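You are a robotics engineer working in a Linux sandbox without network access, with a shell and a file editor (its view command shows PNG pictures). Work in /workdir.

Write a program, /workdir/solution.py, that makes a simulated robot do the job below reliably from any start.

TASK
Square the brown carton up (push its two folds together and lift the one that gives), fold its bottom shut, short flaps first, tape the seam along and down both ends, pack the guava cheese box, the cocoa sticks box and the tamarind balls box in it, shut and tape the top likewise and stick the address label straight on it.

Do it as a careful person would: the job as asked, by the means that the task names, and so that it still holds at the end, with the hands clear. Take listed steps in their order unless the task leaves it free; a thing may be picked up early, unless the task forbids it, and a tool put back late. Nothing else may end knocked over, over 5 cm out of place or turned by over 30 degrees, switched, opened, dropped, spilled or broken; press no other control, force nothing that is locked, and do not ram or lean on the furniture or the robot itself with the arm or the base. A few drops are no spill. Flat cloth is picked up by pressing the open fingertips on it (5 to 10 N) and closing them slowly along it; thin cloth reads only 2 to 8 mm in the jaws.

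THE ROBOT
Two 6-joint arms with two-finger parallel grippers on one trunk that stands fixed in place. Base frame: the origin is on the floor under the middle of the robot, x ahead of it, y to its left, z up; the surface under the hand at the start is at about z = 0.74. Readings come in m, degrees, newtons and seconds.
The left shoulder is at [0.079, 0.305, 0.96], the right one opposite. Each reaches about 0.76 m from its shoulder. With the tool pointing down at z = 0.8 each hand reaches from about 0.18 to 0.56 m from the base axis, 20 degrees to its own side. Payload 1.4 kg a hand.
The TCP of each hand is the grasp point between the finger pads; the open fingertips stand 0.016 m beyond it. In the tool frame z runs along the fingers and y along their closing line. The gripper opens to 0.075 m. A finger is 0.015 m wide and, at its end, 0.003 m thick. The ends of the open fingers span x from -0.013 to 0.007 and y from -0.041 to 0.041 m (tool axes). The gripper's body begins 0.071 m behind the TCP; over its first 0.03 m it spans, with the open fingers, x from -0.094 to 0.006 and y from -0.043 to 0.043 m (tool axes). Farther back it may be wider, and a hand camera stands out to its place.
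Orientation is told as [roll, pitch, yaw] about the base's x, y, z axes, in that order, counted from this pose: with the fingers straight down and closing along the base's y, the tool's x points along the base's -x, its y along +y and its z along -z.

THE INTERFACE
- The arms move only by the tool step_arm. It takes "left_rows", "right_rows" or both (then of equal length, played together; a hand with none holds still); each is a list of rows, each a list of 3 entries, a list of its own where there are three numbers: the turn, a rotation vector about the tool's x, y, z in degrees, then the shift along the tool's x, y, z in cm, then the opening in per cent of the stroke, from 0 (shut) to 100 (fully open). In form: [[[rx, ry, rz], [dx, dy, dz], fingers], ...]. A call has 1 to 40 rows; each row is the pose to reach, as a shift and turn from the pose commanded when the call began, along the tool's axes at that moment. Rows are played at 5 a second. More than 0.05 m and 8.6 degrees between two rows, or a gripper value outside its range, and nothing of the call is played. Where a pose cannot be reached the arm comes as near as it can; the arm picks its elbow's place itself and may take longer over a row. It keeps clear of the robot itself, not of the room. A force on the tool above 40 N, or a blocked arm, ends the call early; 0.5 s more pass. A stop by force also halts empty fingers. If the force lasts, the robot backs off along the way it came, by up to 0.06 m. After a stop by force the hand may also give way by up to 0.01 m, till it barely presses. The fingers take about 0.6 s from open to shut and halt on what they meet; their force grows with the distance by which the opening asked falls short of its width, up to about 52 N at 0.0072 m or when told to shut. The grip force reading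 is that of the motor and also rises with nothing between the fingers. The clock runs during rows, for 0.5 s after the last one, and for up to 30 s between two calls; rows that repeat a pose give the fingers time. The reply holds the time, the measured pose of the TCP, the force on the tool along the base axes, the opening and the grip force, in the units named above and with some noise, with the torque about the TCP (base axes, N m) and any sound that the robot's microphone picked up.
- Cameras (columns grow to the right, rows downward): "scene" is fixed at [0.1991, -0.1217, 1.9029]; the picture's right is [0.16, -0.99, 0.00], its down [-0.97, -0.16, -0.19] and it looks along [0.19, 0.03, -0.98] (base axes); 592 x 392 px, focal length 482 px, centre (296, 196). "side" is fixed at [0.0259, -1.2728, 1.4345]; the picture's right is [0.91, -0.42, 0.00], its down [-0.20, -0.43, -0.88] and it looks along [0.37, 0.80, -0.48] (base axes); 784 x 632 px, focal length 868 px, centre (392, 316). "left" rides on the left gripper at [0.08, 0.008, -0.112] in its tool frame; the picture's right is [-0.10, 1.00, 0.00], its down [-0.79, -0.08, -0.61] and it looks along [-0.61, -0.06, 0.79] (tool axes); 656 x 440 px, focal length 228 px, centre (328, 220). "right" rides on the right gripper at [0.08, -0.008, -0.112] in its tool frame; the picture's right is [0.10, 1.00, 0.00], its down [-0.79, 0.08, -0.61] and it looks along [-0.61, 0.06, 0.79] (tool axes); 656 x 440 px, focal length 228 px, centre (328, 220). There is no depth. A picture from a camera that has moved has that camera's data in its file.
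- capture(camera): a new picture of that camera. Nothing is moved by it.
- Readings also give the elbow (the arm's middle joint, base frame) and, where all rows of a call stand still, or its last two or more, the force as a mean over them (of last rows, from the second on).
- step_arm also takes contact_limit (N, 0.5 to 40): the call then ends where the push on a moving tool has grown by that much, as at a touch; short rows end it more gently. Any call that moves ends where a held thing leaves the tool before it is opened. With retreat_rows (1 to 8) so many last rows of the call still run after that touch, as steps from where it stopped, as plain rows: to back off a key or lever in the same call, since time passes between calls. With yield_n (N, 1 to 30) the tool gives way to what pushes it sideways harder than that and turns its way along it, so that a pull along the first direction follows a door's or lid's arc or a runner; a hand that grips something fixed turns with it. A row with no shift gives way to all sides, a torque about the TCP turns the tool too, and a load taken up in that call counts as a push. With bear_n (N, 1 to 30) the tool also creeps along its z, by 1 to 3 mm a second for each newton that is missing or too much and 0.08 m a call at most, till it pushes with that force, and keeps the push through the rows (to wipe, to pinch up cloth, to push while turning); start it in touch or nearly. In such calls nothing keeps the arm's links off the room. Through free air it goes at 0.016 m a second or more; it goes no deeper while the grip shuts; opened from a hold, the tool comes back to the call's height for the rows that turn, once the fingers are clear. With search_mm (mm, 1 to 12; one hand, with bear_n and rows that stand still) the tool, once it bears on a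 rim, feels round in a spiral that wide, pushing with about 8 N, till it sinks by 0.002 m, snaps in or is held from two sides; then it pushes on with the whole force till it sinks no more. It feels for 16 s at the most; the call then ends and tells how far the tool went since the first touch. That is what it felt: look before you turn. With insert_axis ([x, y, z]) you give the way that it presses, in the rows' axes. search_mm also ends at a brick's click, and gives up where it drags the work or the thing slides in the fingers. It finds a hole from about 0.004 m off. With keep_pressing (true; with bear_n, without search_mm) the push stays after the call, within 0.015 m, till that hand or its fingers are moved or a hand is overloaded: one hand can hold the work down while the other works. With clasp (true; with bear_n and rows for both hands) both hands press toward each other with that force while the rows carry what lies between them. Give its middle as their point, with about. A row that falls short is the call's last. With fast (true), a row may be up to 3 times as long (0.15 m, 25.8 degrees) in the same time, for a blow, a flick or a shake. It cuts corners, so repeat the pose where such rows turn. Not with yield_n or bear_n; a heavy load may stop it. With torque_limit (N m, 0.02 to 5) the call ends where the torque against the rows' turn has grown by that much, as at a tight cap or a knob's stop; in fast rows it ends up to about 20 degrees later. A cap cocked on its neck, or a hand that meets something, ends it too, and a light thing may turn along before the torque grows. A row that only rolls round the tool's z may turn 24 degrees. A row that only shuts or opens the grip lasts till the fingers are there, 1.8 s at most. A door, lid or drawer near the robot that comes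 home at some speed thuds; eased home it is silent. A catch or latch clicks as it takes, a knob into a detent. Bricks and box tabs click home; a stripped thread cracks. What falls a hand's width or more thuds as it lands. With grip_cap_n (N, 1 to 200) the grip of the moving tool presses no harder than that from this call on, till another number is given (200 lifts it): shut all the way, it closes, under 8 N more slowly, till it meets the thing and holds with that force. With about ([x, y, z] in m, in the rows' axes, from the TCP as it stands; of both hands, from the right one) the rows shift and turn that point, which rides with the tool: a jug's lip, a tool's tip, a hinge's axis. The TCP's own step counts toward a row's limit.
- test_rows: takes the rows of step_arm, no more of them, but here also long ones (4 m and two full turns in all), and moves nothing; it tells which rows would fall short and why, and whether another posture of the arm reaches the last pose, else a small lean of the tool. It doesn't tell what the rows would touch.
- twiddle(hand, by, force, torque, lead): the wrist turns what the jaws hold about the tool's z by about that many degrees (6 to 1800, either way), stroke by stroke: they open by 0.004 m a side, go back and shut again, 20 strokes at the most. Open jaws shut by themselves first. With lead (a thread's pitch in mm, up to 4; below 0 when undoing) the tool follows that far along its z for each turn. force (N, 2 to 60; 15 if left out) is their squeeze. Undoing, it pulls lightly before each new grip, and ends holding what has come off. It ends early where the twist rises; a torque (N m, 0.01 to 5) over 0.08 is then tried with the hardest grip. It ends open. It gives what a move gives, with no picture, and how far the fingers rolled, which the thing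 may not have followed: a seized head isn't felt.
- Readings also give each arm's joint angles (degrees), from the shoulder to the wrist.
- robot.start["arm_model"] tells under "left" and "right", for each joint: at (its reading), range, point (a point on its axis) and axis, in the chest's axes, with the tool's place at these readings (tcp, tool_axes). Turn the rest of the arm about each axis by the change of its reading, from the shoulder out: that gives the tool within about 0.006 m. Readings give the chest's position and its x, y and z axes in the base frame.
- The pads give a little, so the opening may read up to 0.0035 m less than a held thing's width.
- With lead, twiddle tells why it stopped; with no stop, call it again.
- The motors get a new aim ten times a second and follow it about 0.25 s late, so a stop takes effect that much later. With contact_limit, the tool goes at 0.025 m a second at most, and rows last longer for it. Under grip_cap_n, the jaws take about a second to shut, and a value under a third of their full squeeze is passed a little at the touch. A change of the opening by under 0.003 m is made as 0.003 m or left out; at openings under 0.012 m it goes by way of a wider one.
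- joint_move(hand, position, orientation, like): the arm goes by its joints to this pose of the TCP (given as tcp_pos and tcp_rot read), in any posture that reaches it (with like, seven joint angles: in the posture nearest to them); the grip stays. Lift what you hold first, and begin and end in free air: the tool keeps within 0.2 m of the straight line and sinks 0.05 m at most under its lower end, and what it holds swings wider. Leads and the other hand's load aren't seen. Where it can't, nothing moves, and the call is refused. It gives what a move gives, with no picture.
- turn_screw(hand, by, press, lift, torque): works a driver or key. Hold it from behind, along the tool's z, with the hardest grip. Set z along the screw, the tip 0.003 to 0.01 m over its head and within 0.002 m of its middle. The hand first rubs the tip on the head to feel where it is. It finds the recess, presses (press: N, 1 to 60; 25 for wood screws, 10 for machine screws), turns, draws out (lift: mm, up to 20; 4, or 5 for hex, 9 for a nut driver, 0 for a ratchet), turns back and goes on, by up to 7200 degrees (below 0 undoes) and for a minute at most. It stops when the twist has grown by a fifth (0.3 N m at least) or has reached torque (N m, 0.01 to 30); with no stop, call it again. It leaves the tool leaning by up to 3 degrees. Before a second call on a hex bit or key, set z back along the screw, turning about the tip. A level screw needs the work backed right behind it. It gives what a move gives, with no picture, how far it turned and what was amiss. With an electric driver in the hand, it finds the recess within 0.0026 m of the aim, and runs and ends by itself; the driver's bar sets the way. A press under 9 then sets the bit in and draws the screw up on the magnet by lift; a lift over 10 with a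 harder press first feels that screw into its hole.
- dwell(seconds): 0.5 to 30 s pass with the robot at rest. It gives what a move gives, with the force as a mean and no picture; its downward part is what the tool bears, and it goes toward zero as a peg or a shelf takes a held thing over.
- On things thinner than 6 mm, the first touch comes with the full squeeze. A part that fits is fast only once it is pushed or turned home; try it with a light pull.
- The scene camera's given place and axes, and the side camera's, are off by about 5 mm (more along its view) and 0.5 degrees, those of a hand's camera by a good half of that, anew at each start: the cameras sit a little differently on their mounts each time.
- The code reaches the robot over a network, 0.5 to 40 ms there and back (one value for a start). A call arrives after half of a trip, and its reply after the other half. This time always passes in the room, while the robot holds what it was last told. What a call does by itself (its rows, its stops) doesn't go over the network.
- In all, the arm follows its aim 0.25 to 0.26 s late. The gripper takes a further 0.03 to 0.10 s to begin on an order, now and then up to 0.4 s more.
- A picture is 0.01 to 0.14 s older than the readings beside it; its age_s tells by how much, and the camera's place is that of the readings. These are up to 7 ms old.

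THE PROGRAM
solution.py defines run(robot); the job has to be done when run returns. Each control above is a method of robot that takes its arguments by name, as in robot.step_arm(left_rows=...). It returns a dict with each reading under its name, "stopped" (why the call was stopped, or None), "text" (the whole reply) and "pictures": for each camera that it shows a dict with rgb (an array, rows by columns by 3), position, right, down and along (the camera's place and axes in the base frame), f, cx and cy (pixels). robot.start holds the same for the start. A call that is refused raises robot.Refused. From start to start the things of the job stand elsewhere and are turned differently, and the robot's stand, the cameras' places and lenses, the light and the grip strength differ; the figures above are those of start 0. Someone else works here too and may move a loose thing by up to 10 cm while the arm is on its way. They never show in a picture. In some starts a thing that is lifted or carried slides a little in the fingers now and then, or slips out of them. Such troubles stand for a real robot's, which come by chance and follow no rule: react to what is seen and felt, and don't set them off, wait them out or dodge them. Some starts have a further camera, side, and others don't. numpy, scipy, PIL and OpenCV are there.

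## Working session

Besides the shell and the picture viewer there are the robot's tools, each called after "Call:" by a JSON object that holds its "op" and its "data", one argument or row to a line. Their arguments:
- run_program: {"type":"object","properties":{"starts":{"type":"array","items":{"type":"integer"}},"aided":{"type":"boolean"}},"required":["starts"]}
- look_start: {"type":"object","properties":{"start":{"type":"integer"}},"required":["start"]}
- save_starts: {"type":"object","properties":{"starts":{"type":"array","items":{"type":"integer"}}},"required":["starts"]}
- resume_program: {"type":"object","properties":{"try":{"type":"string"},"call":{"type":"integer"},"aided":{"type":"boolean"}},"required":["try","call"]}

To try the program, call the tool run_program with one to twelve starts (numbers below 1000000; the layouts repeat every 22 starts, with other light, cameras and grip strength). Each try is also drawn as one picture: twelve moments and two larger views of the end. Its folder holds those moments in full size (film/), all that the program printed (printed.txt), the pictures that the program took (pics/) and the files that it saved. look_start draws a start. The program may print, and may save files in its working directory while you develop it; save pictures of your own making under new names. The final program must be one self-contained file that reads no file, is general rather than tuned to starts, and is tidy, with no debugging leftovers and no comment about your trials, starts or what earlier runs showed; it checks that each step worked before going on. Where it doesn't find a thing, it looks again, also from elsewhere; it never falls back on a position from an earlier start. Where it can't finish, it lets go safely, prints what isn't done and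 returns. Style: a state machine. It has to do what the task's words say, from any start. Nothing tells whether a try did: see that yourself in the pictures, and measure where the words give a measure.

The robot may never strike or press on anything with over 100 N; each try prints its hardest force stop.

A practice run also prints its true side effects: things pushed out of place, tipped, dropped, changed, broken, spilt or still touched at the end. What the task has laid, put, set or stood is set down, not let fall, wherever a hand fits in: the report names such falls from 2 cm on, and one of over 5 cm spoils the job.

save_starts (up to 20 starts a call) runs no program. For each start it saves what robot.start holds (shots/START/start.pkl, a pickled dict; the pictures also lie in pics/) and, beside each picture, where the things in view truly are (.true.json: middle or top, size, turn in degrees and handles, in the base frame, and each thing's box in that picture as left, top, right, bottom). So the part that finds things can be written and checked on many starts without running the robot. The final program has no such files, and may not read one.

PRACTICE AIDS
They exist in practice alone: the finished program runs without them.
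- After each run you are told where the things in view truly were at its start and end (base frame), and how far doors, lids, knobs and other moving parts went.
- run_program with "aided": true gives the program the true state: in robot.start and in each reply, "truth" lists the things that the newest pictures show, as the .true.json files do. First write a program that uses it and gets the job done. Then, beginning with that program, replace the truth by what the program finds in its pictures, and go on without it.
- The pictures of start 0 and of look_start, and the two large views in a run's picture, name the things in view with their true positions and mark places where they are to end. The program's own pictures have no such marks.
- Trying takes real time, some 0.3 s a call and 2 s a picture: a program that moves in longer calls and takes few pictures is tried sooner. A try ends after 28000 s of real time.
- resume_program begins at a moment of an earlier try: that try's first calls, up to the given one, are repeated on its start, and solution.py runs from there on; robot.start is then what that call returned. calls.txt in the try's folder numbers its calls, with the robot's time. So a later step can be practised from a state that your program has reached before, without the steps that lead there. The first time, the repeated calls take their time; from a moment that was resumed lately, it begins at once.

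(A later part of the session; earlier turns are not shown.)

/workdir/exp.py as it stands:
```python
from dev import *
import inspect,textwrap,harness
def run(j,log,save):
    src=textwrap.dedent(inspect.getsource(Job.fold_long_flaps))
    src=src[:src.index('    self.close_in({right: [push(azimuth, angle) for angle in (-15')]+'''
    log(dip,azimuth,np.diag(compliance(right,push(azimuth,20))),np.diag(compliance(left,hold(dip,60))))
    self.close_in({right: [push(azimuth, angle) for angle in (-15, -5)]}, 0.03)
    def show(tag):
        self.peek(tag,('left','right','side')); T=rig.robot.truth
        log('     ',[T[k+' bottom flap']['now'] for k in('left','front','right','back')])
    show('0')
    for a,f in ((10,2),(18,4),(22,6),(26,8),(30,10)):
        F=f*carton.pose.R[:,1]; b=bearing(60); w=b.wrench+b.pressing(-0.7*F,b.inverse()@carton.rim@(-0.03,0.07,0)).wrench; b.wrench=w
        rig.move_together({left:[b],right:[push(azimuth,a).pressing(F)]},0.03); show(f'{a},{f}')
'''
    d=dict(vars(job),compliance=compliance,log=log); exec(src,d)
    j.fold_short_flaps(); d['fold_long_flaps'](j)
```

```bash
cd /workdir && sed -n 1,330p parts/h_job.py
```

```text
# ------------------------------------------------------------------------------ the job

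class Job(Skills):
    """The states of the job. Each looks at how things stand, and does what is left to do."""

    def __init__(self, robot):
        super().__init__(robot)
        self.bench = self.squaring_place = None
        self.turning_spot = self.zones = None
        self.packed = []

    def run(self, state=0):
        """Go through the states. One that fails is entered again, till its patience is used up."""
        setbacks = collections.Counter()
        while state < len(STATES) and setbacks[state] < PATIENCE:
            name, step = STATES[state]
            try:
                step(self)
                state += 1
            except Moved:
                setbacks[state] += 1
                if self.right.load:
                    self.recover()
            except Trouble as trouble:
                print(f'While trying to {name}: {trouble}.')
                setbacks[state] += 3
                self.recover()
        self.recover()
        print('Not done: ' + '; '.join(name for name, _ in STATES[state:]) if STATES[state:] else 'Done.')

    # -------------------------------------------------------------------------- getting ready

    def survey(self):
        """Find all things, and calibrate the arms and the cameras on them."""
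        rig, world = self.rig, self.world
        self.park(*rig.arms)
        views = [rig.look(rig.scene)]
        world.find_table(views)
        for thing in world.things:
            world.locate(thing, views)
        for arm in rig.arms:
            for pose in self.survey_poses(arm):
                rig.travel(arm, pose)
                views.append(rig.look(arm))
            self.park(arm)
        fingers = [fingertip_term([view for view in views if view.owner is arm]) for arm in rig.arms]
        if self.carton.on_table or world.locate(self.carton, views):
            world.calibrate(views, [self.carton], (30, 20, 12), fingers)
            for reaches in ((20, 14, 10, 7, 5), (10, 7, 5)):
                world.calibrate(views, [thing for thing in world.things if thing.on_table], reaches, fingers)
                world.orient_flat_carton(views)
        missing = [thing for thing in world.things if not world.locate(thing, views)]
        if missing or not world.locate_label(views):
            raise Trouble(f'the {(missing + [self.label])[0].name} is not to be seen')
        world.calibrate(views, world.things + [self.label], (6, 4, 3, 2, 2), fingers)
        world.find_table(views)
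        for arm in rig.arms:
            arm.goal = arm.pose
        self.gun.home = self.gun.pose

    def survey_poses(self, arm, count=10):
        """Poses well above the table, in postures that differ as much as they can."""
        obstacles = self.world.obstacles(floor=TABLE + 0.08)
        sights = [self.carton, self.carton, self.gun if arm is self.right else self.world.feeder]
        targets = [thing.pose.p for thing in sights if thing.on_table] or [BEST_BENCH]
        poses = (viewpoint(RANDOM.choice(targets), aim(*RANDOM.uniform((-110, 15, -150), (110, 90, 150))),
                           RANDOM.uniform(0.25, 0.42)) for _ in range(4000))
        poses = list(itertools.islice((pose for pose in poses if self.rig.ease(arm, [pose], obstacles) > 25), 60))
        q = np.array([arm.joints(pose) for pose in [arm.goal] + poses])
        distances, chosen, tour = norm(q[:, None] - q), [0], [0]
        for _ in range(count):
            chosen.append(distances[chosen].min(0).argmax())
        while set(chosen) - set(tour):
            tour.append(min(set(chosen) - set(tour), key=lambda k: distances[tour[-1], k]))
        return [poses[k - 1] for k in tour[1:]]

    def lay_out(self):
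        """Choose where to square the carton and where to work on it, clear of what has to stay."""
        rig, world, carton = self.rig, self.world, self.carton
        standing = world.obstacles([carton, self.gun, *world.boxes], floor=TABLE - 0.1)
        box = lattice((-0.11, -0.135, 0), (0.11, 0.135, 0.15))
        outside = fold_grip(2).moved((0.02, 0, 0.004))
        swing = [outside, outside.backed(0.04), fold_grip(70), fold_grip(140)]

        def places(turns):
            options = itertools.product(grid(BEST_BENCH - (0.03, 0.04, 0), 0.07, 0.11, 0.01), turns)
            options = sorted(options, key=lambda option: norm(np.r_[option[0] - BEST_BENCH, option[1] / 400]))
            return (Pose(spot, rz(BENCH_YAW + turn)) for spot, turn in options)

        def room(place, points):
            return min(1000 * standing.gap(placed(place, points)) - 12, 1000 * world.depth_on_top(place.p) - 90)

        def squaring_ease(place):
            return least(lambda: room(place, lattice((-0.2, -0.125, 0), (0.25, 0.125, 0.07))),
                         lambda: rig.ease(self.left, [place @ FOLD_STOP], standing, 0),
                         lambda: rig.ease(self.right, [place @ pose for pose in swing], standing, 0),
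                         lambda: 1000 * world.depth_on_top(place @ outside.p) - 20,
                         lambda: self.plan_haul(Carton.made_up(place, Carton.FRONT), [None], [self.bench], standing)[1])

        self.bench = choose(places([0]), lambda place: room(place, box), 'find room to work')
        self.squaring_place = choose(places([-3, -7, -11, -15, -19]), squaring_ease, 'find room to square the carton')
        goal = self.flat_goal.p
        self.turning_spot = choose(
            by_distance(grid(goal, 0.14, 0.14, 0.02), goal),
            lambda spot: min(min(1000 * standing.gap(placed(pose, FLAT_SHEET)), 1000 * world.depth_on_top(pose.p) - 60)
                             for pose in self.sliding_path(spot)[1:]), 'turn the flat carton', 25)
        self.zones = [self.bench @ block((-0.2, -0.16, 0), (0.25, 0.4, 0.2)),
                      self.squaring_place @ block((-0.18, -0.15, 0), (0.28, 0.15, 0.2))]
        hand = self.right.balls(self.right.joints(self.squaring_place @ outside), 0)[12:]
        self.zones += [block(ball[:3] - ball[3] - 0.006, ball[:3] + ball[3] + 0.006) for ball in hand]

    @property
    def flat_goal(self):
        return self.squaring_place @ Pose((Carton.WIDTH / 2, 0, 0))

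    def sliding_path(self, spot):
        """The flat carton's poses on its way: to a spot, round on it, and on to its goal."""
        start, goal = self.carton.pose, self.flat_goal
        corners = [start, Pose(spot, start.R), Pose(spot, goal.R), goal]
        if norm(start.turn_to(goal)) < 10:
            corners = [start, goal]
        return [start] + [a.toward(b, share) for a, b in zip(corners, corners[1:]) for share in np.linspace(0.2, 1, 5)]

    def make_room(self):
        """Move the boxes and the tape gun out of the carton's way."""
        gun = self.gun
        zones = self.zones + [pose @ block((-0.21, -0.155, 0), (0.21, 0.155, 0.1))
                              for pose in self.sliding_path(self.turning_spot)[1:]]
        for box in sorted(self.world.boxes, key=lambda box: box.x[0]):
            if Solids(zones).gap(placed(box.pose, box.balls)) < -0.008:
                self.set_aside(box, zones)
        if Solids(zones).gap(placed(gun.pose, gun.balls)) < -0.005:
            self.move_gun(zones)

    def gun_ease(self, place):
        """How easily the tape gun can be taken up from a place."""
        pose = place @ Gun.GRIP
        return least(lambda: self.right.slack(pose), lambda: self.rig.ease(
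            self.right, [pose, pose.raised(HOVER)], self.world.obstacles(but=[self.gun]), Gun.jaws))

    def move_gun(self, zones):
        """Slide the gun to a free place; if it can be done, to one from which it can be taken up."""
        gun = self.gun
        places = self.free_places(gun, zones, grid(gun.x, 0.14, 0.2, 0.02), gun.x[2] + np.arange(0, 66, 5), 0.015, -0.04)
        places = sorted(places, key=lambda place: (self.gun_ease(place) < 9,
                                                   norm(np.r_[place.p - gun.pose.p, gun.pose.turn_to(place) / 600])))
        self.slide_gun(places)
        raise Moved('the tape gun has been slid aside')

    def slide_carton(self):
        """Slide and turn the flat carton, stroke by stroke, to where it is to be squared."""
        for _ in range(16):
            turn = self.carton.pose.turn_to(self.flat_goal)[2]
            spot, tolerance = (self.turning_spot, 0.04) if abs(turn) > 6 else (self.flat_goal.p, 0.012)
            if norm(self.carton.pose.p - spot) > tolerance:
                self.drag(spot)
            elif abs(turn) > 6:
                self.nudge(turn)
            else:
                return
        raise Trouble('the flat carton does not come to its place')

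    def drag(self, spot, height=0.009, load=6):
        """Drag the carton under two fingertips to a spot."""
        rig, carton, arm = self.rig, self.carton, self.right
        obstacles = self.world.obstacles(but=[carton])

        def way(shift):
            return [arm.upright(place + (shift, 0, height)) for place in (carton.pose.p, spot)]

        shift = choose((0, -0.03, -0.06, -0.09), lambda shift: rig.ease(arm, way(shift), obstacles), 'drag the carton')
        self.park(self.left)
        self.approach(carton, {arm: way(shift)[0].raised(HOVER)}, FULL_OPENING)
        first, last = way(shift)
        self.close_in({arm: [first.raised(0.015), first]}, 0.03)
        rig.shove(arm, last, load)
        rig.move(arm, last, last.raised(HOVER))
        carton.x[:2] = spot[:2]
        self.find(carton, arm)

    def nudge(self, turn):
        """Turn the flat carton by a part of an angle, pushing at its edge next to a corner."""
        rig, carton = self.rig, self.carton
        obstacles, standing = (self.world.obstacles([carton], floor) for floor in (TABLE - 0.01, TABLE - 0.1))

        def stroke(arm, point, inward, angle):
            pivot = Pose(np.cross(UP, inward) * 0.11 ** 2 / np.cross(point, inward)[2])
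            places = [carton.pose @ pivot.turned(rz(share * angle)) @ pivot.inverse() for share in np.linspace(0, 1, 5)]
            tips = [places[0] @ (point - 0.028 * inward)] + [place @ (point - 0.002 * inward) for place in places]
            return places, [arm.upright(tip + 0.002 * UP) for tip in tips]

        def ease(option):
            places, way = stroke(*option)
            return min(rig.ease(option[0], way + [way[0].raised(HOVER), way[-1].raised(HOVER)], obstacles, 0),
                       1000 * self.world.depth_on_top(places[-1].p) - 50,
                       *[1000 * standing.gap(placed(place, FLAT_SHEET)) for place in places[1:]])

        sense = np.sign(turn)
        pushes = [(arm, end * np.array(point), end * np.array(inward)) for arm in rig.arms[::-1] for end in (1, -1)
                  for point, inward in (((0.145, -0.122 * sense, 0), (0, sense, 0)), ((0.177, 0.095 * sense, 0), (-1, 0, 0)))]
        pushes.sort(key=lambda push: norm(stroke(*push, 20 * sense)[0][-1].p - self.turning_spot))
        option = choose([(*push, sense * min(abs(turn), most)) for most in (35, 20, 10) for push in pushes],
                        ease, 'turn the flat carton', 12)
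        arm = option[0]
        self.park(rig.other(arm))
        self.approach(carton, {arm: stroke(*option)[1][0].raised(HOVER)}, 0)
        places, way = stroke(*option)
        self.close_in({arm: [way[0].raised(0.012)] + way})
        rig.move(arm, way[-1].raised(HOVER))
        carton.put(places[-1])
        self.find(carton, arm)

    # -------------------------------------------------------------------------- the carton

    def square(self):
        """Open the carton, and bend it as far past square as it then springs back."""
        for height in (0.0035, 0.0015, 0.0055, 0) * 2:
            if self.carton.corner > 84.5:
                return
            self.push_folds(height)
            self.measure_corner()
        raise Trouble('the carton does not stay square')

    def push_folds(self, height, bend=145):
        """Push the two folds together, lift the one that gives and swing it over to an angle.

        The flat carton gives only to a push between its two layers, at this height over the table.
        """
        rig, carton, left, right = self.rig, self.carton, self.left, self.right
        start, inset = carton.corner, 0.008 * (carton.corner > 55)

        def fold(corner):
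            return carton.base @ fold_grip(corner).moved((-inset, 0, height))

        def pushed(corner):
            push, down = (np.interp(corner, FOLD_FORCES[0], forces) for forces in FOLD_FORCES[1:])
            return {left: stop.pressing(0.9 * push * outward - 6 * UP),
                    right: fold(corner).pressing(-push * outward - down * UP)}

        def swing(first, last, arms=rig.arms):
            rig.move_together({arm: [pushed(corner)[arm] for corner in np.linspace(first, last, 8)] for arm in arms}, 0.04)
            return norm(left.pose @ TIP - right.pose @ TIP)

        self.approach(carton, {left: (carton.base @ FOLD_STOP).raised(0.05), right: fold(start).backed(0.05)}, 0)
        stop, outward = carton.base @ FOLD_STOP, carton.base.R[:, 0]
        self.touch_down(left, stop)
        if start < 6:
            height += self.touch_down(right, fold(2).moved(0.014 * outward - height * UP))
            rig.move(right, fold(2).moved(0.014 * outward), fold(2), speed=0.03)
            if swing(2, 2) - swing(2, 45) < 0.012:
                swing(45, 2)
                rig.move_together({left: [stop, stop.backed(0.05)], right: [fold(2), fold(2).backed(0.05)]})
                return
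            start = 45
        else:
            self.close_in({right: [fold(start).backed(0.015), fold(start)]})
        swing(start, 94)
        rig.move(left, stop, stop.backed(0.02))
        carton.shear(94)
        self.park(left)
        swing(94, bend, [right])
        rig.move(right, *[fold(corner).pressing(-down * UP) for corner, down in np.linspace((bend, 4), (92, 0), 6)],
                 fold(88).backed(0.06), speed=0.06)
        carton.shear(88)

    def measure_corner(self):
        """See at what angle the walls of the lying carton have come to rest."""
        rig, carton = self.rig, self.carton
        for arm in rig.arms:
            self.face(arm, carton.base.p + 0.07 * UP)
        evidence = self.world.evidence(carton, [rig.look(owner) for owner in (rig.scene, *rig.arms)])

        def fits(corner):
            carton.shear(corner)
            return agreement(evidence, carton.pose @ inner_points(carton, 300)[None]).mean()

        carton.shear(max(range(2, 110, 3), key=fits))
        self.world.fit_shape(self.find(carton, *rig.arms))

    def carry(self, beds, places):
        """Carry the carton by a flap to one of these places, to lie on one of these walls or to stand."""
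        rig, carton = self.rig, self.carton
        plan = self.plan_haul(carton, beds, places)[0]
        if not plan:
            raise Trouble('there is no way to carry the carton')
        place, lift, haul = plan
        arm, after, body = haul.arm, haul.pinch.carton.at(place), carton.middle.inverse() @ haul.start
        helper = rig.other(arm)
        self.park(helper)
        self.approach(carton, {arm: haul.way_in()[0]}, Pinch.JAWS)
        haul.start = carton.middle @ body
        ready, taken = haul.way_in()[1:]
        if haul.pinch.by_end:
            self.brace(helper, [ready, taken])
            taken = taken.pressing(3 * unit(taken.p - ready.p))
        self.close_in({arm: [ready, taken]})
        self.pinch(arm)
        self.unbrace(helper)
        rig.move(arm, *[frame @ haul.pinch.pose for frame in haul.flight(after.middle, lift)])
        down, clear = haul.way_out(after.middle)
        rig.move(arm, down, speed=0.04)
        carton.x, carton.bed = after.x, after.bed
        if haul.pinch.by_end:
            self.brace(helper, [down, clear])
        rig.grip(arm, 0.014 if haul.pinch.by_end else Pinch.JAWS)
        rig.move(arm, clear)
        self.unbrace(helper)
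        if carton.bed is None:
            carton.name_sides(BENCH_YAW)
        self.look_over()

    def centre(self, slack=0.012):
        """Set the standing carton on the bench, unless it stands there."""
        carton, bench = self.carton, self.bench
        if max(norm(carton.pose.p - bench.p), norm(carton.pose.turn_to(bench)) / 250) > slack:
            self.carry([None], [bench, bench.turned(rz(180))])

    def tumble(self, *beds):
        """Give the carton a quarter turn, on to one of these walls or to stand."""
        turns = sorted(range(0, 360, 15), key=lambda turn: abs(nearest(turn, 0)))
        self.carry(beds, [self.bench @ Pose((0, -back, 0), rz(turn)) for back in (0, 0.03, 0.06) for turn in turns])

    def push_into_reach(self):
        """Push the lying carton away along an arc, till a hand has room to take its upper flap."""
        rig, carton, arm = self.rig, self.carton, self.right
        obstacles = self.world.obstacles([carton], TABLE - 0.1)

        def places(length, radius):
            pivot = Pose((radius, 0, 0))
            return [carton.pose @ pivot.turned(rz(-math.degrees(arc / radius))) @ pivot.inverse()
```

```bash
cd /workdir && sed -n 331,641p parts/h_job.py
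```

```text
                    for arc in np.linspace(0, length, 5)]

        def way(length, radius):
            fingers = tip_at((-0.1 ** 2 / radius, -0.135, 0.132), aim(90, 88))
            return [carton.pose @ fingers.moved((0, -0.02, 0))] + [place @ fingers for place in places(length, radius)]

        def ease(arc):
            return least(lambda: min(1000 * obstacles.gap(placed(place, carton.balls)) for place in places(*arc)[2:]) - 5,
                         lambda: rig.ease(arm, way(*arc), obstacles),
                         lambda: self.plan_haul(carton.at(places(*arc)[-2]), [None], [self.bench])[1])

        arc = choose(itertools.product((0.02, 0.035, 0.05, 0.07, 0.1), (0.2, 0.13, 0.4, 2)), ease, 'get at the carton', 5)
        self.park(self.left)
        self.approach(carton, {arm: way(*arc)[0].raised(0.035)}, FULL_OPENING)
        poses = way(*arc)
        self.close_in({arm: poses + [poses[-2].raised(0.03)]})
        carton.put(places(*arc)[-1])
        self.look_over()

    def stand_up(self):
        carton = self.carton
        if carton.bed == carton.FRONT and self.plan_haul(carton, [None], [self.bench])[1] < 2:
            self.push_into_reach()
            raise Moved('the carton has been pushed into reach')
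        if carton.bed is not None:
            self.tumble(None)
        self.centre()

    def lay_on_end(self):
        if self.carton.bed is None:
            self.tumble(Carton.LEFT, Carton.RIGHT)

    # -------------------------------------------------------------------------- the flaps

    def fold_flaps(self):
        """Fold the short flaps in, and the long ones over them till they hold them down."""
        self.centre(0.025)
        self.fold_short_flaps()
        self.fold_long_flaps()
        self.look_over()

    def fold_short_flaps(self):
        """Push both short flaps in at once, and lay the right hand's slanted edge across both."""
        rig, carton, left, right = self.rig, self.carton, self.left, self.right

        def push(arm, angle):
            flap = carton.flap(1 - arm.side, angle)
            axes = carton.pose.R @ (aim(10, 36) if arm is left else aim(180, 52, 180))
            pose = tip_at(flap @ (-0.006, 0, 0.052), axes)
            return pose.pressing(np.interp(angle, (0, 10, 100), (0, 2, 4.5)) * flap.R[:, 0])

        self.approach(carton, {arm: push(arm, -35) for arm in rig.arms}, 0)
        self.close_in({arm: [push(arm, angle) for angle in (-15, 0, 10, 24)] for arm in rig.arms}, 0.015)
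        rig.move_together({arm: [push(arm, angle) for angle in np.linspace(32, 94 - 4 * arm.side, 8)] for arm in rig.arms}, 0.04)
        across = tip_at(carton.rim @ (-0.05, -0.021, 0.001), right.goal.R)
        rig.move(right, right.goal.raised(0.04), across.raised(0.06), across.raised(0.04), across.pressing(-4 * UP, SLANT), speed=0.07)
        rig.move_together({left: [push(left, 70)], right: [across.pressing(-9 * UP, (TIP + SLANT) / 2)]}, 0.04)
        rig.move(left, left.goal.backed(0.07))
        carton.upper[::2] = 88

    def fold_long_flaps(self):
        """Fold the long flaps flat, and let them spring back.

        A push slides the carton unless the other hand holds it. So the left hand takes the far flap
        by its end and turns it halfway, the right pushes the near one down, and the left opens
        and bears down on both.
        """
        rig, carton, left, right = self.rig, self.carton, self.left, self.right
        obstacles = self.world.obstacles(but=[carton])

        def hold(dip, angle, turn=0, jaws=carton.CARD):
            axes = carton.flap(carton.BACK, angle - turn).R @ rx(270 - dip - turn / 6) @ rz(90)
            return tip_at(carton.flap(carton.BACK, angle) @ (-0.002, -0.08, 0.047), axes, FINGER_EDGE + (0, jaws / 2, 0))

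        def bearing(angle, *rest, pull=0):
            pose, (down, lever) = hold(dip, angle, *rest), (np.interp(angle, CREASE[0], row) for row in CREASE[1:])
            return pose.pressing(carton.pose.R @ (0, -pull, -down), pose.inverse() @ carton.flap(carton.BACK, 90) @ (0, -0.07, lever))

        def push(azimuth, angle, force=0):
            flap = carton.flap(carton.FRONT, angle)
            pose = tip_at(flap @ (-0.003, 0.015, 0.054), carton.pose.R @ aim(azimuth, 55), (0.004, 0, 0.016))
            return pose.pressing(force * flap.R[:, 0])

        dip = choose(range(8, 39, 5), lambda dip: rig.ease(left, [hold(dip, 0).backed(0.055), hold(dip, 0), hold(dip, 60),
                                                                  hold(dip, 90, 90, FLAP_JAWS)], obstacles, FLAP_JAWS),
                     'take the far flap', 5)
        azimuth = choose((150, 135, 165, 120), lambda azimuth: rig.ease(right, [push(azimuth, -30), push(azimuth, 90)],
                                                                        obstacles, 0), 'push the near flap')
        rig.travel(left, hold(dip, 0).backed(0.055), FLAP_JAWS)
        self.find(carton, left)
        self.close_in({left: [hold(dip, 0).backed(0.04), hold(dip, 0)]})
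        self.pinch(left)
        rig.move(left, *map(bearing, np.linspace(0, 40, 8)), speed=0.04)
        rig.move(right, right.goal.raised(0.02), right.goal.raised(0.1))
        rig.move(left, bearing(50), bearing(60), speed=0.04)
        carton.upper[carton.BACK] = 60
        rig.travel(right, push(azimuth, -30))
        self.close_in({right: [push(azimuth, -15), push(azimuth, 0), push(azimuth, 10, 3)]}, 0.03)
        force = 5
        for angle in (17, 24, 31, 39, 47, 56, 65, 74, 83, 92, 92):
            rig.move_together({left: [bearing(np.clip(90 - angle, 50, 60), pull=0.7 * force * cos_sin(angle)[0])],
                               right: [push(azimuth, angle, force)]}, 0.04)
            force += np.clip(200 * (right.lag - left.lag) @ carton.flap(carton.FRONT, angle).R[:, 0], -1.5, 1.5) + 0.3
        left.jaws = carton.CARD
        rig.move(left, bearing(52, 4, FLAP_JAWS / 2, pull=1.5), bearing(58, 18, FLAP_JAWS, pull=2.5), speed=0.02, jaws=FLAP_JAWS)
        rig.move(left, *[bearing(angle, turn, FLAP_JAWS, pull=pull)
                         for angle, turn, pull in np.linspace((64, 32, 2.5), (92, 92, 1), 4)], speed=0.04)
        rig.move_together({left: [hold(dip, angle, angle, FLAP_JAWS) for angle in (75, 60, 45)],
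                           right: [push(azimuth, angle) for angle in (75, 60, 45)]}, 0.04)
        rig.move_together({arm: [arm.goal.backed(0.04).raised(0.03)] for arm in rig.arms})
        carton.upper[1::2] = 43

    # -------------------------------------------------------------------------- the tape

    def tape(self):
        """Tape the seam in one strip: up the right wall, along the top and down the left wall."""
        rig, carton, left, right = self.rig, self.carton, self.left, self.right
        if self.gun_ease(self.gun.pose) < 3:
            self.move_gun(self.zones[:1])
        self.take(right, self.gun, Gun.GRIP)
        rig.move(right, right.goal.raised(HOVER))
        strip = Strip(rig, carton)

        def flatten(height):
            return tip_at(carton.rim @ (-0.07, 0, height), carton.pose.R @ aim(0, 32), FINGER_EDGE)

        rig.travel(right, strip.gun_at(strip.UP_WALL[0] + (0.05, 0, 0)))
        self.approach(carton, {left: flatten(0.06).backed(0.07)}, 0.07)
        self.close_in({left: [flatten(0.065), flatten(0.04)]})
        rig.move(left, flatten(0.025).pressing(-8 * UP), flatten(0.002).pressing(-21 * UP), speed=0.04, jaws=0.03)
        rig.move(right, strip.gun_at(strip.UP_WALL[0] + (0.015, 0, 0)))
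        strip.roll(strip.UP_WALL, 3)
        strip.round_corner(strip.UP_WALL, strip.FIRST_HALF)
        strip.roll(strip.FIRST_HALF, 6)
        rig.move(left, flatten(0.002), flatten(0.04))
        carton.upper[:] = 90
        self.park(left)
        strip.roll(strip.SECOND_HALF, 6)
        strip.round_corner(strip.SECOND_HALF, strip.DOWN_WALL)
        self.brace(left, map(strip.gun_at, strip.DOWN_WALL))
        strip.roll(strip.DOWN_WALL, 3)
        rig.move(right, strip.gun_at(strip.DOWN_WALL[1] - (0.015, 0, 0)))
        self.unbrace(left)
        strip.cut()

    def put_gun_down(self):
        if self.right.load:
            self.put_down(self.right, self.gun.pose)
            self.find(self.gun, self.right)

    def put_gun_back(self):
        gun = self.gun
        self.put_gun_down()
        if norm(gun.pose.p - gun.home.p) > 0.025 or norm(gun.pose.turn_to(gun.home)) > 12:
            self.slide_gun([gun.home.toward(gun.pose, share) for share in (0, 0.1, 0.2)])
            raise Moved('the tape gun has been slid back')

    # -------------------------------------------------------------------------- the boxes

    def packing_grip(self, box, place, obstacles):
        """The grip by which the right hand can take a box from a place to pack it; and its ease."""
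        return best_of(map(box.end_grip, (0, 180)), lambda grip: self.rig.ease(
            self.right, [place @ grip, (place @ grip).raised(HOVER)], obstacles, box.jaws))

    def set_aside(self, box, zones):
        """Move a box to a free place; if it can be done, to one from which it can be packed."""
        standing = self.carton if self.carton.bed is None else Carton.made_up(self.bench, None)
        obstacles = self.world.obstacles([box, self.carton], also=[standing])
        spots = by_distance(grid((0.35, 0.0), 0.2, 0.46, 0.02), HANDOVER)
        places = list(self.free_places(box, zones, spots, range(-90, 270, 30)))
        handy = (place for place in places if self.packing_grip(box, place, obstacles)[1] >= 8)
        self.carry_box(box, itertools.islice(handy, 300), places)

    def pack(self):
        """Put the handiest box in the carton: the first two at its ends, the third between them."""
        rig, world, carton, arm = self.rig, self.world, self.carton, self.right
        end = (1, -1, 0)[len(self.packed)]
        grips = {box: self.packing_grip(box, box.pose, world.obstacles([box])) for box in world.boxes if box not in self.packed}
        box = min(grips, key=lambda box: (grips[box][1] < 2) * norm(box.pose.p - HANDOVER))
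        grip, ease = grips[box]

        def way(last_lean):
            near, far = 0.036 * end, (0.0805 - box.size[1] / 2) * end
            return [tip_at(carton.rim @ (x, -0.034, z), carton.pose.R @ ry(-6 * end) @ aim(90, 90 - lean))
                    for x, z, lean in ((near, 0.125, 12), (near, 0.1, 10), (near, -0.007, 5), (far, -0.04, last_lean),
                                       (far, -0.06, last_lean))]

        if ease < 2:
            self.set_aside(box, carton.bulk())
            raise Moved(f'the {box.name} has been brought within reach')
        self.park(self.left)
        self.take(arm, box, grip, BOX_GRIP)
        rig.move(arm, arm.goal.raised(HOVER))
        lean = choose((0, 3, 6), lambda lean: min(map(arm.slack, way(lean))), 'reach into the carton', 3)
        self.approach(carton, {arm: way(lean)[0]}, 0)
        poses = way(lean)
        self.close_in({arm: poses[1:]})
        arm.load = None
        rig.grip(arm, box.size[1] + 0.01)
        rig.move(arm, *poses[-2::-1])
        self.packed.append(box)

    # -------------------------------------------------------------------------- the label

    def take_label(self):
        """Pinch the label's free end and peel it off; first drag the carton aside if it is in the way."""
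        rig, world, carton, label, arm = self.rig, self.world, self.carton, self.label, self.left

        def way_in(tilt, grip):
            pose = label.pose @ label.stance @ label.tipped(tilt, -0.015) @ grip
            return [pose.backed(0.04), pose.backed(0.03), pose]

        def ease(option):
            (shift, tilt), slant, roll = option
            moved, grip = carton.at(carton.pose @ Pose((shift, 0, 0))), label.grip(slant, roll)
            obstacles = world.obstacles([label, carton], also=[moved])
            return least(lambda: rig.ease(arm, way_in(tilt, grip), obstacles, label.jaws),
                         lambda: rig.ease(arm, [moved.rim @ LABEL_PLACE @ LABEL_LAYING @ grip], obstacles, 0.015),
                         lambda: 1000 * world.obstacles([carton], TABLE - 0.1).gap(placed(moved.pose, moved.balls)))

        plans = sorted(itertools.product((0, 0.05, 0.1, 0.14), (18, 26, 34, 42)), key=lambda plan: plan[1] + 80 * plan[0])
        self.park(self.right)
        self.face(arm, label.pose @ label.stance.p, distances=(0.22, 0.28))
        if not world.locate_label(self.find(world.feeder, arm)):
            raise Trouble('the label is not on its feeder')
        (shift, tilt), slant, roll = choose(itertools.product(plans, (0, 10, -10, 20, -20, 30), (-90, 90)),
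                                            ease, 'take the label', 4)
        if shift:
            self.drag(carton.pose @ (shift + 0.01, 0, 0), carton.rim.p[2] - TABLE, 9)
            raise Moved('the carton has been dragged aside')
        grip = label.grip(slant, roll)
        ready, *way = way_in(tilt, grip)
        self.approach(world.feeder, {arm: ready}, label.jaws)
        self.close_in({arm: way}, 0.03)
        rig.grip(arm, 0)
        rig.move(arm, way[-1].backed(0.03).raised(0.03), way[-1].backed(0.04).raised(0.07), speed=0.04)
        if arm.opening < label.thinnest:
            raise Trouble('the left hand missed the label')
        arm.load, arm.grip, label.on_table = label, grip, False

    def stick_label(self):
        """Lay the label's far end on the carton, hold it there, let go and press it down all over."""
        rig, carton, label, left, right = self.rig, self.carton, self.label, self.left, self.right

        def press(x, y):
            pose = right.upright(carton.rim @ LABEL_PLACE @ (x, y, 0))
            return [pose.raised(0.012), pose.raised(-0.002).pressing(-8 * UP)]

        laying = LABEL_PLACE @ LABEL_LAYING @ left.grip
        self.approach(carton, {left: (carton.rim @ laying).raised(0.04), right: press(0.03, 0)[0].raised(HOVER)}, 0)
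        pose = carton.rim @ laying
        self.close_in({left: [pose.raised(0.025), pose]}, 0.03)
        self.close_in({right: press(0.03, 0)}, 0.03)
        left.load = None
        rig.grip(left, 0.015)
        rig.move(left, pose.backed(0.04), pose.backed(0.07).raised(0.02), speed=0.04)
        self.park(left)
        for spot in itertools.product((0.03, 0, -0.03), (0, 0.02, -0.02)):
            rig.move(right, right.goal.raised(0.015), *press(*spot), speed=0.04)
        rig.move(right, right.goal.raised(HOVER))

    def look_over(self):
        for arm in self.rig.arms:
            self.face(arm, self.carton.rim.p)
        self.world.fit_shape(self.find(self.carton, *self.rig.arms))


PATIENCE = 12
BEST_BENCH = np.array([0.425, -0.11, TABLE])
BENCH_YAW = -90
SLANT = np.array([-0.094, 0, -0.05])
FINGER_EDGE = np.array([0.007, 0, 0.016])
FLAP_JAWS = 0.04
CREASE = ((0, 10, 48, 90), (0, 1.5, 7.5, 12), (0.07, 0.07, 0.037, 0.047))
LABEL_PLACE = Pose((0, -0.035, Carton.CARD / 2))
LABEL_LAYING = Label.tipped(21, 0.035)
HANDOVER = np.array([0.33, 0.09, TABLE])
FLAT_SHEET = lattice((-0.178, -0.122, 0), (0.178, 0.122, 0))
FOLD_STOP = tip_at((-Carton.LENGTH / 2 - 0.007, 0, 0.0015), aim(0, 55, -90))
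FOLD_FORCES = ((2, 15, 30, 45, 65, 94, 115, 140), (15, 15, 12, 8, 6, 3.5, 0.5, 0), (0, 1, 2, 3, 5, 10, 9, 6))


def fold_grip(corner):
    """The pose that pushes at the free fold, in the frame of the wall on the table."""
    c, s = cos_sin(corner)
    return tip_at((Carton.LENGTH / 2 + Carton.WIDTH * c, 0, Carton.WIDTH * s - 0.0034), aim(180, 45, 90))


STATES = [('survey the table', Job.survey),
          ('lay out the work', Job.lay_out),
          ('make room', Job.make_room),
          ('slide the flat carton into reach', Job.slide_carton),
          ('square the carton up', Job.square),
          ('stand it on its top', Job.stand_up),
          ('fold the bottom shut', Job.fold_flaps),
          ('tape the bottom', Job.tape),
          ('put the tape gun down', Job.put_gun_down),
          ('lay the carton on its end', Job.lay_on_end),
          ('stand it on its bottom', Job.stand_up),
          ('pack the first box', Job.pack),
          ('pack the second box', Job.pack),
          ('pack the third box', Job.pack),
          ('fold the top shut', Job.fold_flaps),
          ('tape the top', Job.tape),
          ('put the tape gun back', Job.put_gun_back),
          ('take the label', Job.take_label),
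          ('stick the label on', Job.stick_label)]


def run(robot):
    Job(robot).run()
```

```bash
cd /workdir && cat harness.py && cat R T G M D && cat dev.py && cat stub.py build.py
```

```text
"""Dev wrapper: runs job.STATES with logging, overlays, pickles and resume."""
import os,sys,glob,pickle,traceback,time,json
from dev import *
CFG=json.load(open('/workdir/cfg.json'))
def log(*a):
    with open('log.txt','a') as f: print(*a,file=f)
class Spy:
    def __init__(s,robot): s.r=robot; s.start=robot.start; s.Refused=robot.Refused; s.n=0; s.t=robot.start['time']; s.truth={}; s.fresh=set()
    def __getattr__(s,name):
        def f(**kw):
            try: r=getattr(s.r,name)(**kw)
            except s.Refused as e: log('   REFUSED',name,e); raise
            s.n+=1; s.t=r.get('time',s.t)
            if name!='capture': s.fresh=set()
            else:
                for t in r.get('truth') or []: k=t['name'].replace('brown carton ',''); s.truth[k]=t; s.fresh.add(k)
            h=[l for l in r['text'].splitlines() if l.startswith('heard')]
            if r.get('stopped') or h not in ([],['heard: rip']) or 'out of reach' in r['text']: log(f'   [{s.n}]',r.get('stopped') or '',*h,*[l[:200] for l in r['text'].splitlines() if 'out of reach' in l])
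            return r
        return f
def carton_truth(spy):
    t={k:v for k,v in spy.truth.items() if k in spy.fresh}; g=lambda n:t.get(n,{}).get('now',np.nan); c=t.get('brown carton',{})
    P=[(np.array(t[a]['pivot'])+t[b]['pivot'])/2 for a,b in(('front top flap','back bottom flap'),('back top flap','front bottom flap'),('left top flap','right bottom flap'),('right top flap','left bottom flap')) if a in t and b in t]
    f=lambda l:' '.join(f'{v:.0f}' for v in l)
    return f"mid {np.mean(P,0) if P else None} yaw {c.get('yaw')} wall {g('left wall'):.1f} botLFRB {f([g(x+' bottom flap') for x in('left','front','right','back')])} top {f([g(x+' top flap') for x in('left','front','right','back')])}"
def instrument(spy):
    os.makedirs('im',exist_ok=True); os.makedirs('st',exist_ok=True)
    locate=World.locate
    def loc(w,thing,views,*a,**k):
        before=thing.x.copy()
        if len(views)<=3 or thing is w.boxes[-1]: pickle.dump((w,thing,views,spy.truth),open(f'im/{spy.n:04d}.pkl','wb'))
        ok=locate(w,thing,views,*a,**k)
        if len(views)>3 and ok: return ok
        tr=''
        if thing is w.carton: tr=carton_truth(spy)
        elif thing in true_xy(spy.truth,w): tr=true_xy(spy.truth,w)[thing]
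        ag=outline_match(w.evidence(thing,views))
        if len(views)>1 or not ok: log(f'  [{spy.n}] {thing.name[:5]} {"" if ok else "LOST"} {ag:.2f}',thing.x[:2],f'{thing.x[2]:.1f}','|',tr)
        if 1<len(views)<=3: sheet([overlay(v,[thing],at=thing.blocks().mean((0,1)),half=0.22 if thing in(w.carton,w.gun) else 0.12,px=300) for v in views],f'im/{spy.n:04d}.png')
        return ok
    World.locate=loc; fs=World.fit_shape
    def fit_shape(w,views):
        r=fs(w,views); log(f'      shape {outline_match(w.evidence(w.carton,views)):.2f}',w.carton.x[:2],' '.join(f'{v:.0f}' for v in w.carton.x[2:])); return r
    World.fit_shape=fit_shape
    def peek(j,tag='',cams=('side','scene')):
        ims=[]
        for c in cams:
            if c in spy.start['pictures'] or c!='side' or getattr(j,'has_side',0):
                p=spy.capture(camera=c)['pictures'][c]; v=View(p,{'left':j.left,'right':j.right}.get(c) or Mount(),j.rig.arms,{})
                ims.append(overlay(v,[],at=j.carton.middle.p+(0,0,0.03),half=0.24,px=300))
        sheet(ims,f'im/{spy.n:04d}p.png')
        log(f'  [{spy.n}] peek {tag}',carton_truth(spy),*[f'{a.name[0]} err {((a.pose@TIP-a.goal@TIP)*1e3).round()} F {a.force.round()}' for a in j.rig.arms])
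    Job.peek=peek; job.log=log; rl=Strip.roll
    def roll(s,st,rips):
        try: rl(s,st,rips)
        finally: log(f'  [{spy.n}] roll',(s.offset*1e3).round(),s.rig.heard.count('rip'),'of',rips,f'open {s.arm.opening:.4f}')
    Strip.roll=roll
    mt=Rig.move_together
    def stepwise(rig,ways,*a,**k):
        t=next(t for t in traceback.extract_stack()[::-1] if t.filename.endswith(('job.py','exp.py')) and t.name!='move'); n=len(next(iter(ways.values())))
        every=CFG.get('step',{}).get(t.name)
        if not every: return mt(rig,ways,*a,**k)
        for i in range(0,n,every):
            mt(rig,{arm:w[i:i+every] for arm,w in ways.items()},*a,**k); spy.job.peek(f'{t.name}:{t.lineno}/{min(i+every,n)}',CFG.get('cams',['side']))
    Rig.move_together=stepwise
def run(robot):
    spy=Spy(robot); instrument(spy); k=0
    if robot.start['time']>0:
        j,k,spy.n,spy.truth=load(CFG['resume']); j.rig.robot=spy
        k=[n for n,*_ in job.STATES].index(CFG.get('state') or k)
    else: j=Job(spy); j.has_side='side' in robot.start['pictures']
    fails=0; rounds=0; spy.job=j
    def save(name):
        j.rig.robot=None; pickle.dump((j,name,spy.n,spy.truth),open(f'st/{spy.n}.pkl','wb')); j.rig.robot=spy
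    if CFG.get('exp'):
        import exp
        try: exp.run(j,log,save)
        except Exception: log(traceback.format_exc()[-600:])
        return save('survey the table')
    class Stop(Exception): pass
    def wrap(name,f):
        def step(j):
            nonlocal fails
            save(name)
            if name==CFG.get('stop'): raise Stop
            log(f'[{spy.n}] t={spy.t:.0f} {name}')
            try: f(j)
            except Moved as e: log('   again:',e); raise
            except Trouble as e:
                log('   TROUBLE:',e,[f'{t.name}:{t.lineno}' for t in traceback.extract_tb(e.__traceback__)[1:]]); fails+=1; j.peek('trouble',('side','scene','left','right'))
                if fails>CFG.get('fails',0): raise Stop
                raise
            if f is Job.survey: log('   ',errs(spy.truth,j.world))
        return name,step
    job.STATES[:]=[wrap(*s) for s in job.STATES]; job.print=log; t0=time.time()
    try: j.run(k)
    except Stop: pass
    except Exception: log(traceback.format_exc())
    log(f'[{spy.n}] t={spy.t:.0f} end, real {time.time()-t0:.0f} cpu {time.process_time():.0f}')
#!/bin/bash
# R try call [state] [stop] : set cfg for a resume
python3 -c "
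import json,sys; a=sys.argv[1:]+['','']; json.dump({'resume':f'/workdir/runs/{a[0]}/st/{a[1]}.pkl','state':a[2],'stop':a[3],'exp':'$EXP','step':{k.split(':')[0]:int(k.split(':')[1]) for k in '$STEP'.split()},'cams':'${CAMS:-side}'.split()},open('/workdir/cfg.json','w'))" "$@"; ls /workdir/runs/$1/st/$2.pkl
#!/bin/bash
# summary of the last run: troubles with context, and the end
r=$(ls runs | tail -1 | cut -d_ -f1); for d in runs/${1:-$r}_start${S:-*}; do s=${d#*start}; S=$s N=999 W=330 ./G ${1:-$r} | sed -E "s/'(move|stepwise|move_together|play):[0-9]+',? ?//g; s/'//g; s/; the commanded pose is now the measured one//; s/ \(the readings are from after the stop\)//" > tmp/log; echo "== $s: $(tail -2 tmp/log | cut -c1-40 | tr '\n' ' ')"; grep -E "has moved|LOST|reach,|stopped in|thud" tmp/log | grep -v -E "TROUBLE|While" | cut -c1-150 | head -${H:-4}; grep -B${B:-4} -m1 TROUBLE tmp/log | grep -vE "LOST|^ \[[0-9]+\] stopped"; grep TROUBLE tmp/log | tail -n +2 | cut -c1-160; grep -A12 Traceback tmp/log | tail -5; done
#!/bin/bash
# logs of the last run(s); S = start, N lines, W width, X exclude, I include
r=$(ls runs | tail -1 | cut -d_ -f1); for d in runs/${1:-$r}_start${S:-*}; do echo "== $d"; sed -E "s/ +/ /g; s/\[ /[/g; s/ \]/]/g; s/([0-9])\.([] ])/\1\2/g; s/\b0\.([0-9])/.\1/g; s/nan/_/g; s/botLFRB/b/; s/(mid|yaw) //g; s/ wall / w/" $d/log.txt | cut -c1-${W:-200} | grep -vE "${X:-zzzz}" | grep -E "${I:-.}" | tail -${N:-60}; done
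#!/usr/bin/env python3
# M run:n,n,... [run:n,...]  -> packs the harness pictures into tmp/a.png
import sys,glob
from PIL import Image,ImageDraw
ims=[]
for a in sys.argv[1:]:
    r,ns=a.split(':')
    for n in ns.split(','):
        for f in sorted(glob.glob(f'/workdir/runs/{r.replace("_","_start")}/im/'+(f'{int(n):04d}*.png' if n.isdigit() else f'*{n}.png'))):
            im=Image.open(f); ImageDraw.Draw(im).text((3,3),r+':'+f.split('/')[-1][:-4],fill=(255,255,0)); ims.append(im)
x=y=h=0; P=[]
for im in ims:
    if x+im.width>1800: x=0; y+=h; h=0
    P.append((im,x,y)); x+=im.width; h=max(h,im.height)
out=Image.new('RGB',(max(x+im.width for im,x,_ in P),y+h))
for im,x,y in P: out.paste(im,(x,y))
out.save('/workdir/tmp/a.png')
#!/bin/bash
# D [stop] : dry run of all layouts (env LAY)
for n in ${LAY:-$(seq -w 0 21)}; do echo $n; done | OMP_NUM_THREADS=1 OPENBLAS_NUM_THREADS=1 xargs -P2 -I{} python3 -c "import dry; dry.go('syn/{}.pkl','lay out the work','$1' or None,False)" 2>&1 | sort | tr -d "'" | cut -c1-${W:-260}
import sys,glob,pickle,os,time; sys.path.insert(0,'/workdir')
import job
from job import *
from PIL import Image
np.set_printoptions(suppress=True,linewidth=220,precision=3)
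def overlay(v,things,scale=1,at=None,half=0.2,px=360):
    im=v.rgb.copy(); off=np.zeros(2)
    if at is not None:
        c,d=v.project(np.array(at,float)); r=min(v.focal*half/max(d,0.05),300); scale=px/(2*r); off=c-r
        im=cv2.warpAffine(im,np.c_[np.eye(2)*scale,-off*scale],(px,px),flags=cv2.INTER_CUBIC)
    for t in things:
        B=t.blocks() if hasattr(t,'blocks') else t; m=np.zeros(im.shape[:2],np.uint8)
        for p,d in zip(*v.project(B)):
            if d.min()>0.02: cv2.fillConvexPoly(m,cv2.convexHull((((p-off)*scale)*16).astype(np.int32)),1,shift=4)
        cv2.drawContours(im,cv2.findContours(m,cv2.RETR_LIST,cv2.CHAIN_APPROX_NONE)[0],-1,(0,255,255),1)
    return im
def sheet(ims,fn='/workdir/tmp/a.png',n=4):
    ims=list(ims); n=min(n,len(ims)); ims+=[ims[0]*0]*(-len(ims)%n)
    Image.fromarray(np.vstack([np.hstack(ims[i:i+n]) for i in range(0,len(ims),n)])).save(fn)
def true_xy(T,w):
    out={}
    for th,k in[(w.gun,'red tape gun'),(w.label,'address label'),(w.carton,'brown carton')]+[(b,b.name) for b in w.boxes]:
        if k in T:
            t=T[k]; P=Pose(t['centre'],rz(t['yaw']))
            if th is w.carton: P=P@Pose((0.07,0,0))
            if th is w.label: P=P.turned(rz(90))
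            out[th]=np.r_[P.p[:2],P.yaw]
    return out
def errs(T,w):
    return ' '.join(f"{th.name[:4]}({(th.x[0]-x[0])*1e3:.0f},{(th.x[1]-x[1])*1e3:.0f},{nearest(th.x[2]-x[2],0,180 if th in w.boxes else 360):.1f})" for th,x in true_xy(T,w).items())
def compliance(a,P,at=TIP):
    return np.array([(a.order(P.pressing(f,at))@at-a.order(P.pressing(-f,at))@at)/2*1e3 for f in np.eye(3)]).T
def plan_map(j,S=420):
    w=j.world; im=np.full((int(S*0.85),int(S*1.3),3),255,np.uint8)
    uv=lambda p:np.c_[(0.5-p[:,1])*S,(0.85-p[:,0])*S].astype(np.int32)
    def d(B,c):
        for b in B: cv2.polylines(im,[cv2.convexHull(uv(np.asarray(b)))],True,c,1)
    t=w.top; d([(block(-t.half[0],t.half[0])+t.origin[0])@t.axes[0]],(0,160,0)); d([w.leaflet],(0,0,0)); d(j.zones or [],(200,200,255)); d([block((-0.2,-0.42,0.84),(0.15,0.42,0.89))],(120,120,120))
    for th,c in zip(w.things+[w.label],((150,90,30),(255,0,0),(60,60,60),(255,100,160),(255,140,0),(0,160,0),(0,0,255))):
        if th.on_table: d(th.bulk(),c)
    return im
def load(f):
    """A state pickle, with the attributes that were added since."""
    j,*rest=pickle.load(open(f,'rb'))
    class R: start=pickle.load(open('/workdir/shots/0/start.pkl','rb'))
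    n=Job(R)
    for a,b in zip(*[[k,k.rig,k.world,k.label,*k.rig.arms,*k.world.things] for k in(j,n)]):
        for key,v in vars(b).items(): vars(a).setdefault(key,v)
    j.gun.home=j.gun.home or j.gun.pose
    return j,*rest
def classes(v):
    v=copy.copy(v); v.rgb=(np.array([(120,170,110),(170,120,60),(255,140,0),(255,130,170),(220,0,0),(0,110,0),(90,90,90),(0,0,255),(255,255,255)])[v.colour]*(1-0.6*v.robot[...,None])).astype(np.uint8); return v
def show(items,half=0.12,px=250,n=6):
    """items: 'run_start:call'; pictures and colour classes with the thing as it is fitted now"""
    ims=[]
    for it in items:
        r,c=it.split(':'); w,t,views,T=pickle.load(open(f'/workdir/runs/{r.replace("_","_start")}/im/{int(c):04d}.pkl','rb')); ok=w.locate(t,views)
        print(it,t.name,ok,t.x[:3],[round(outline_match(w.evidence(t,[v])),2) for v in views])
        ims+=[overlay(u,[t],at=t.blocks().mean((0,1)),half=half,px=px) for v in views for u in(v,classes(v))]
    sheet(ims,n=n)
import sys
sys.path.insert(0,'/workdir')
def run(robot):
    import harness
    harness.run(robot)
import glob
open('/workdir/job.py','w').write('\n\n'.join(open(f).read() for f in sorted(glob.glob('/workdir/parts/*.py'))))
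```

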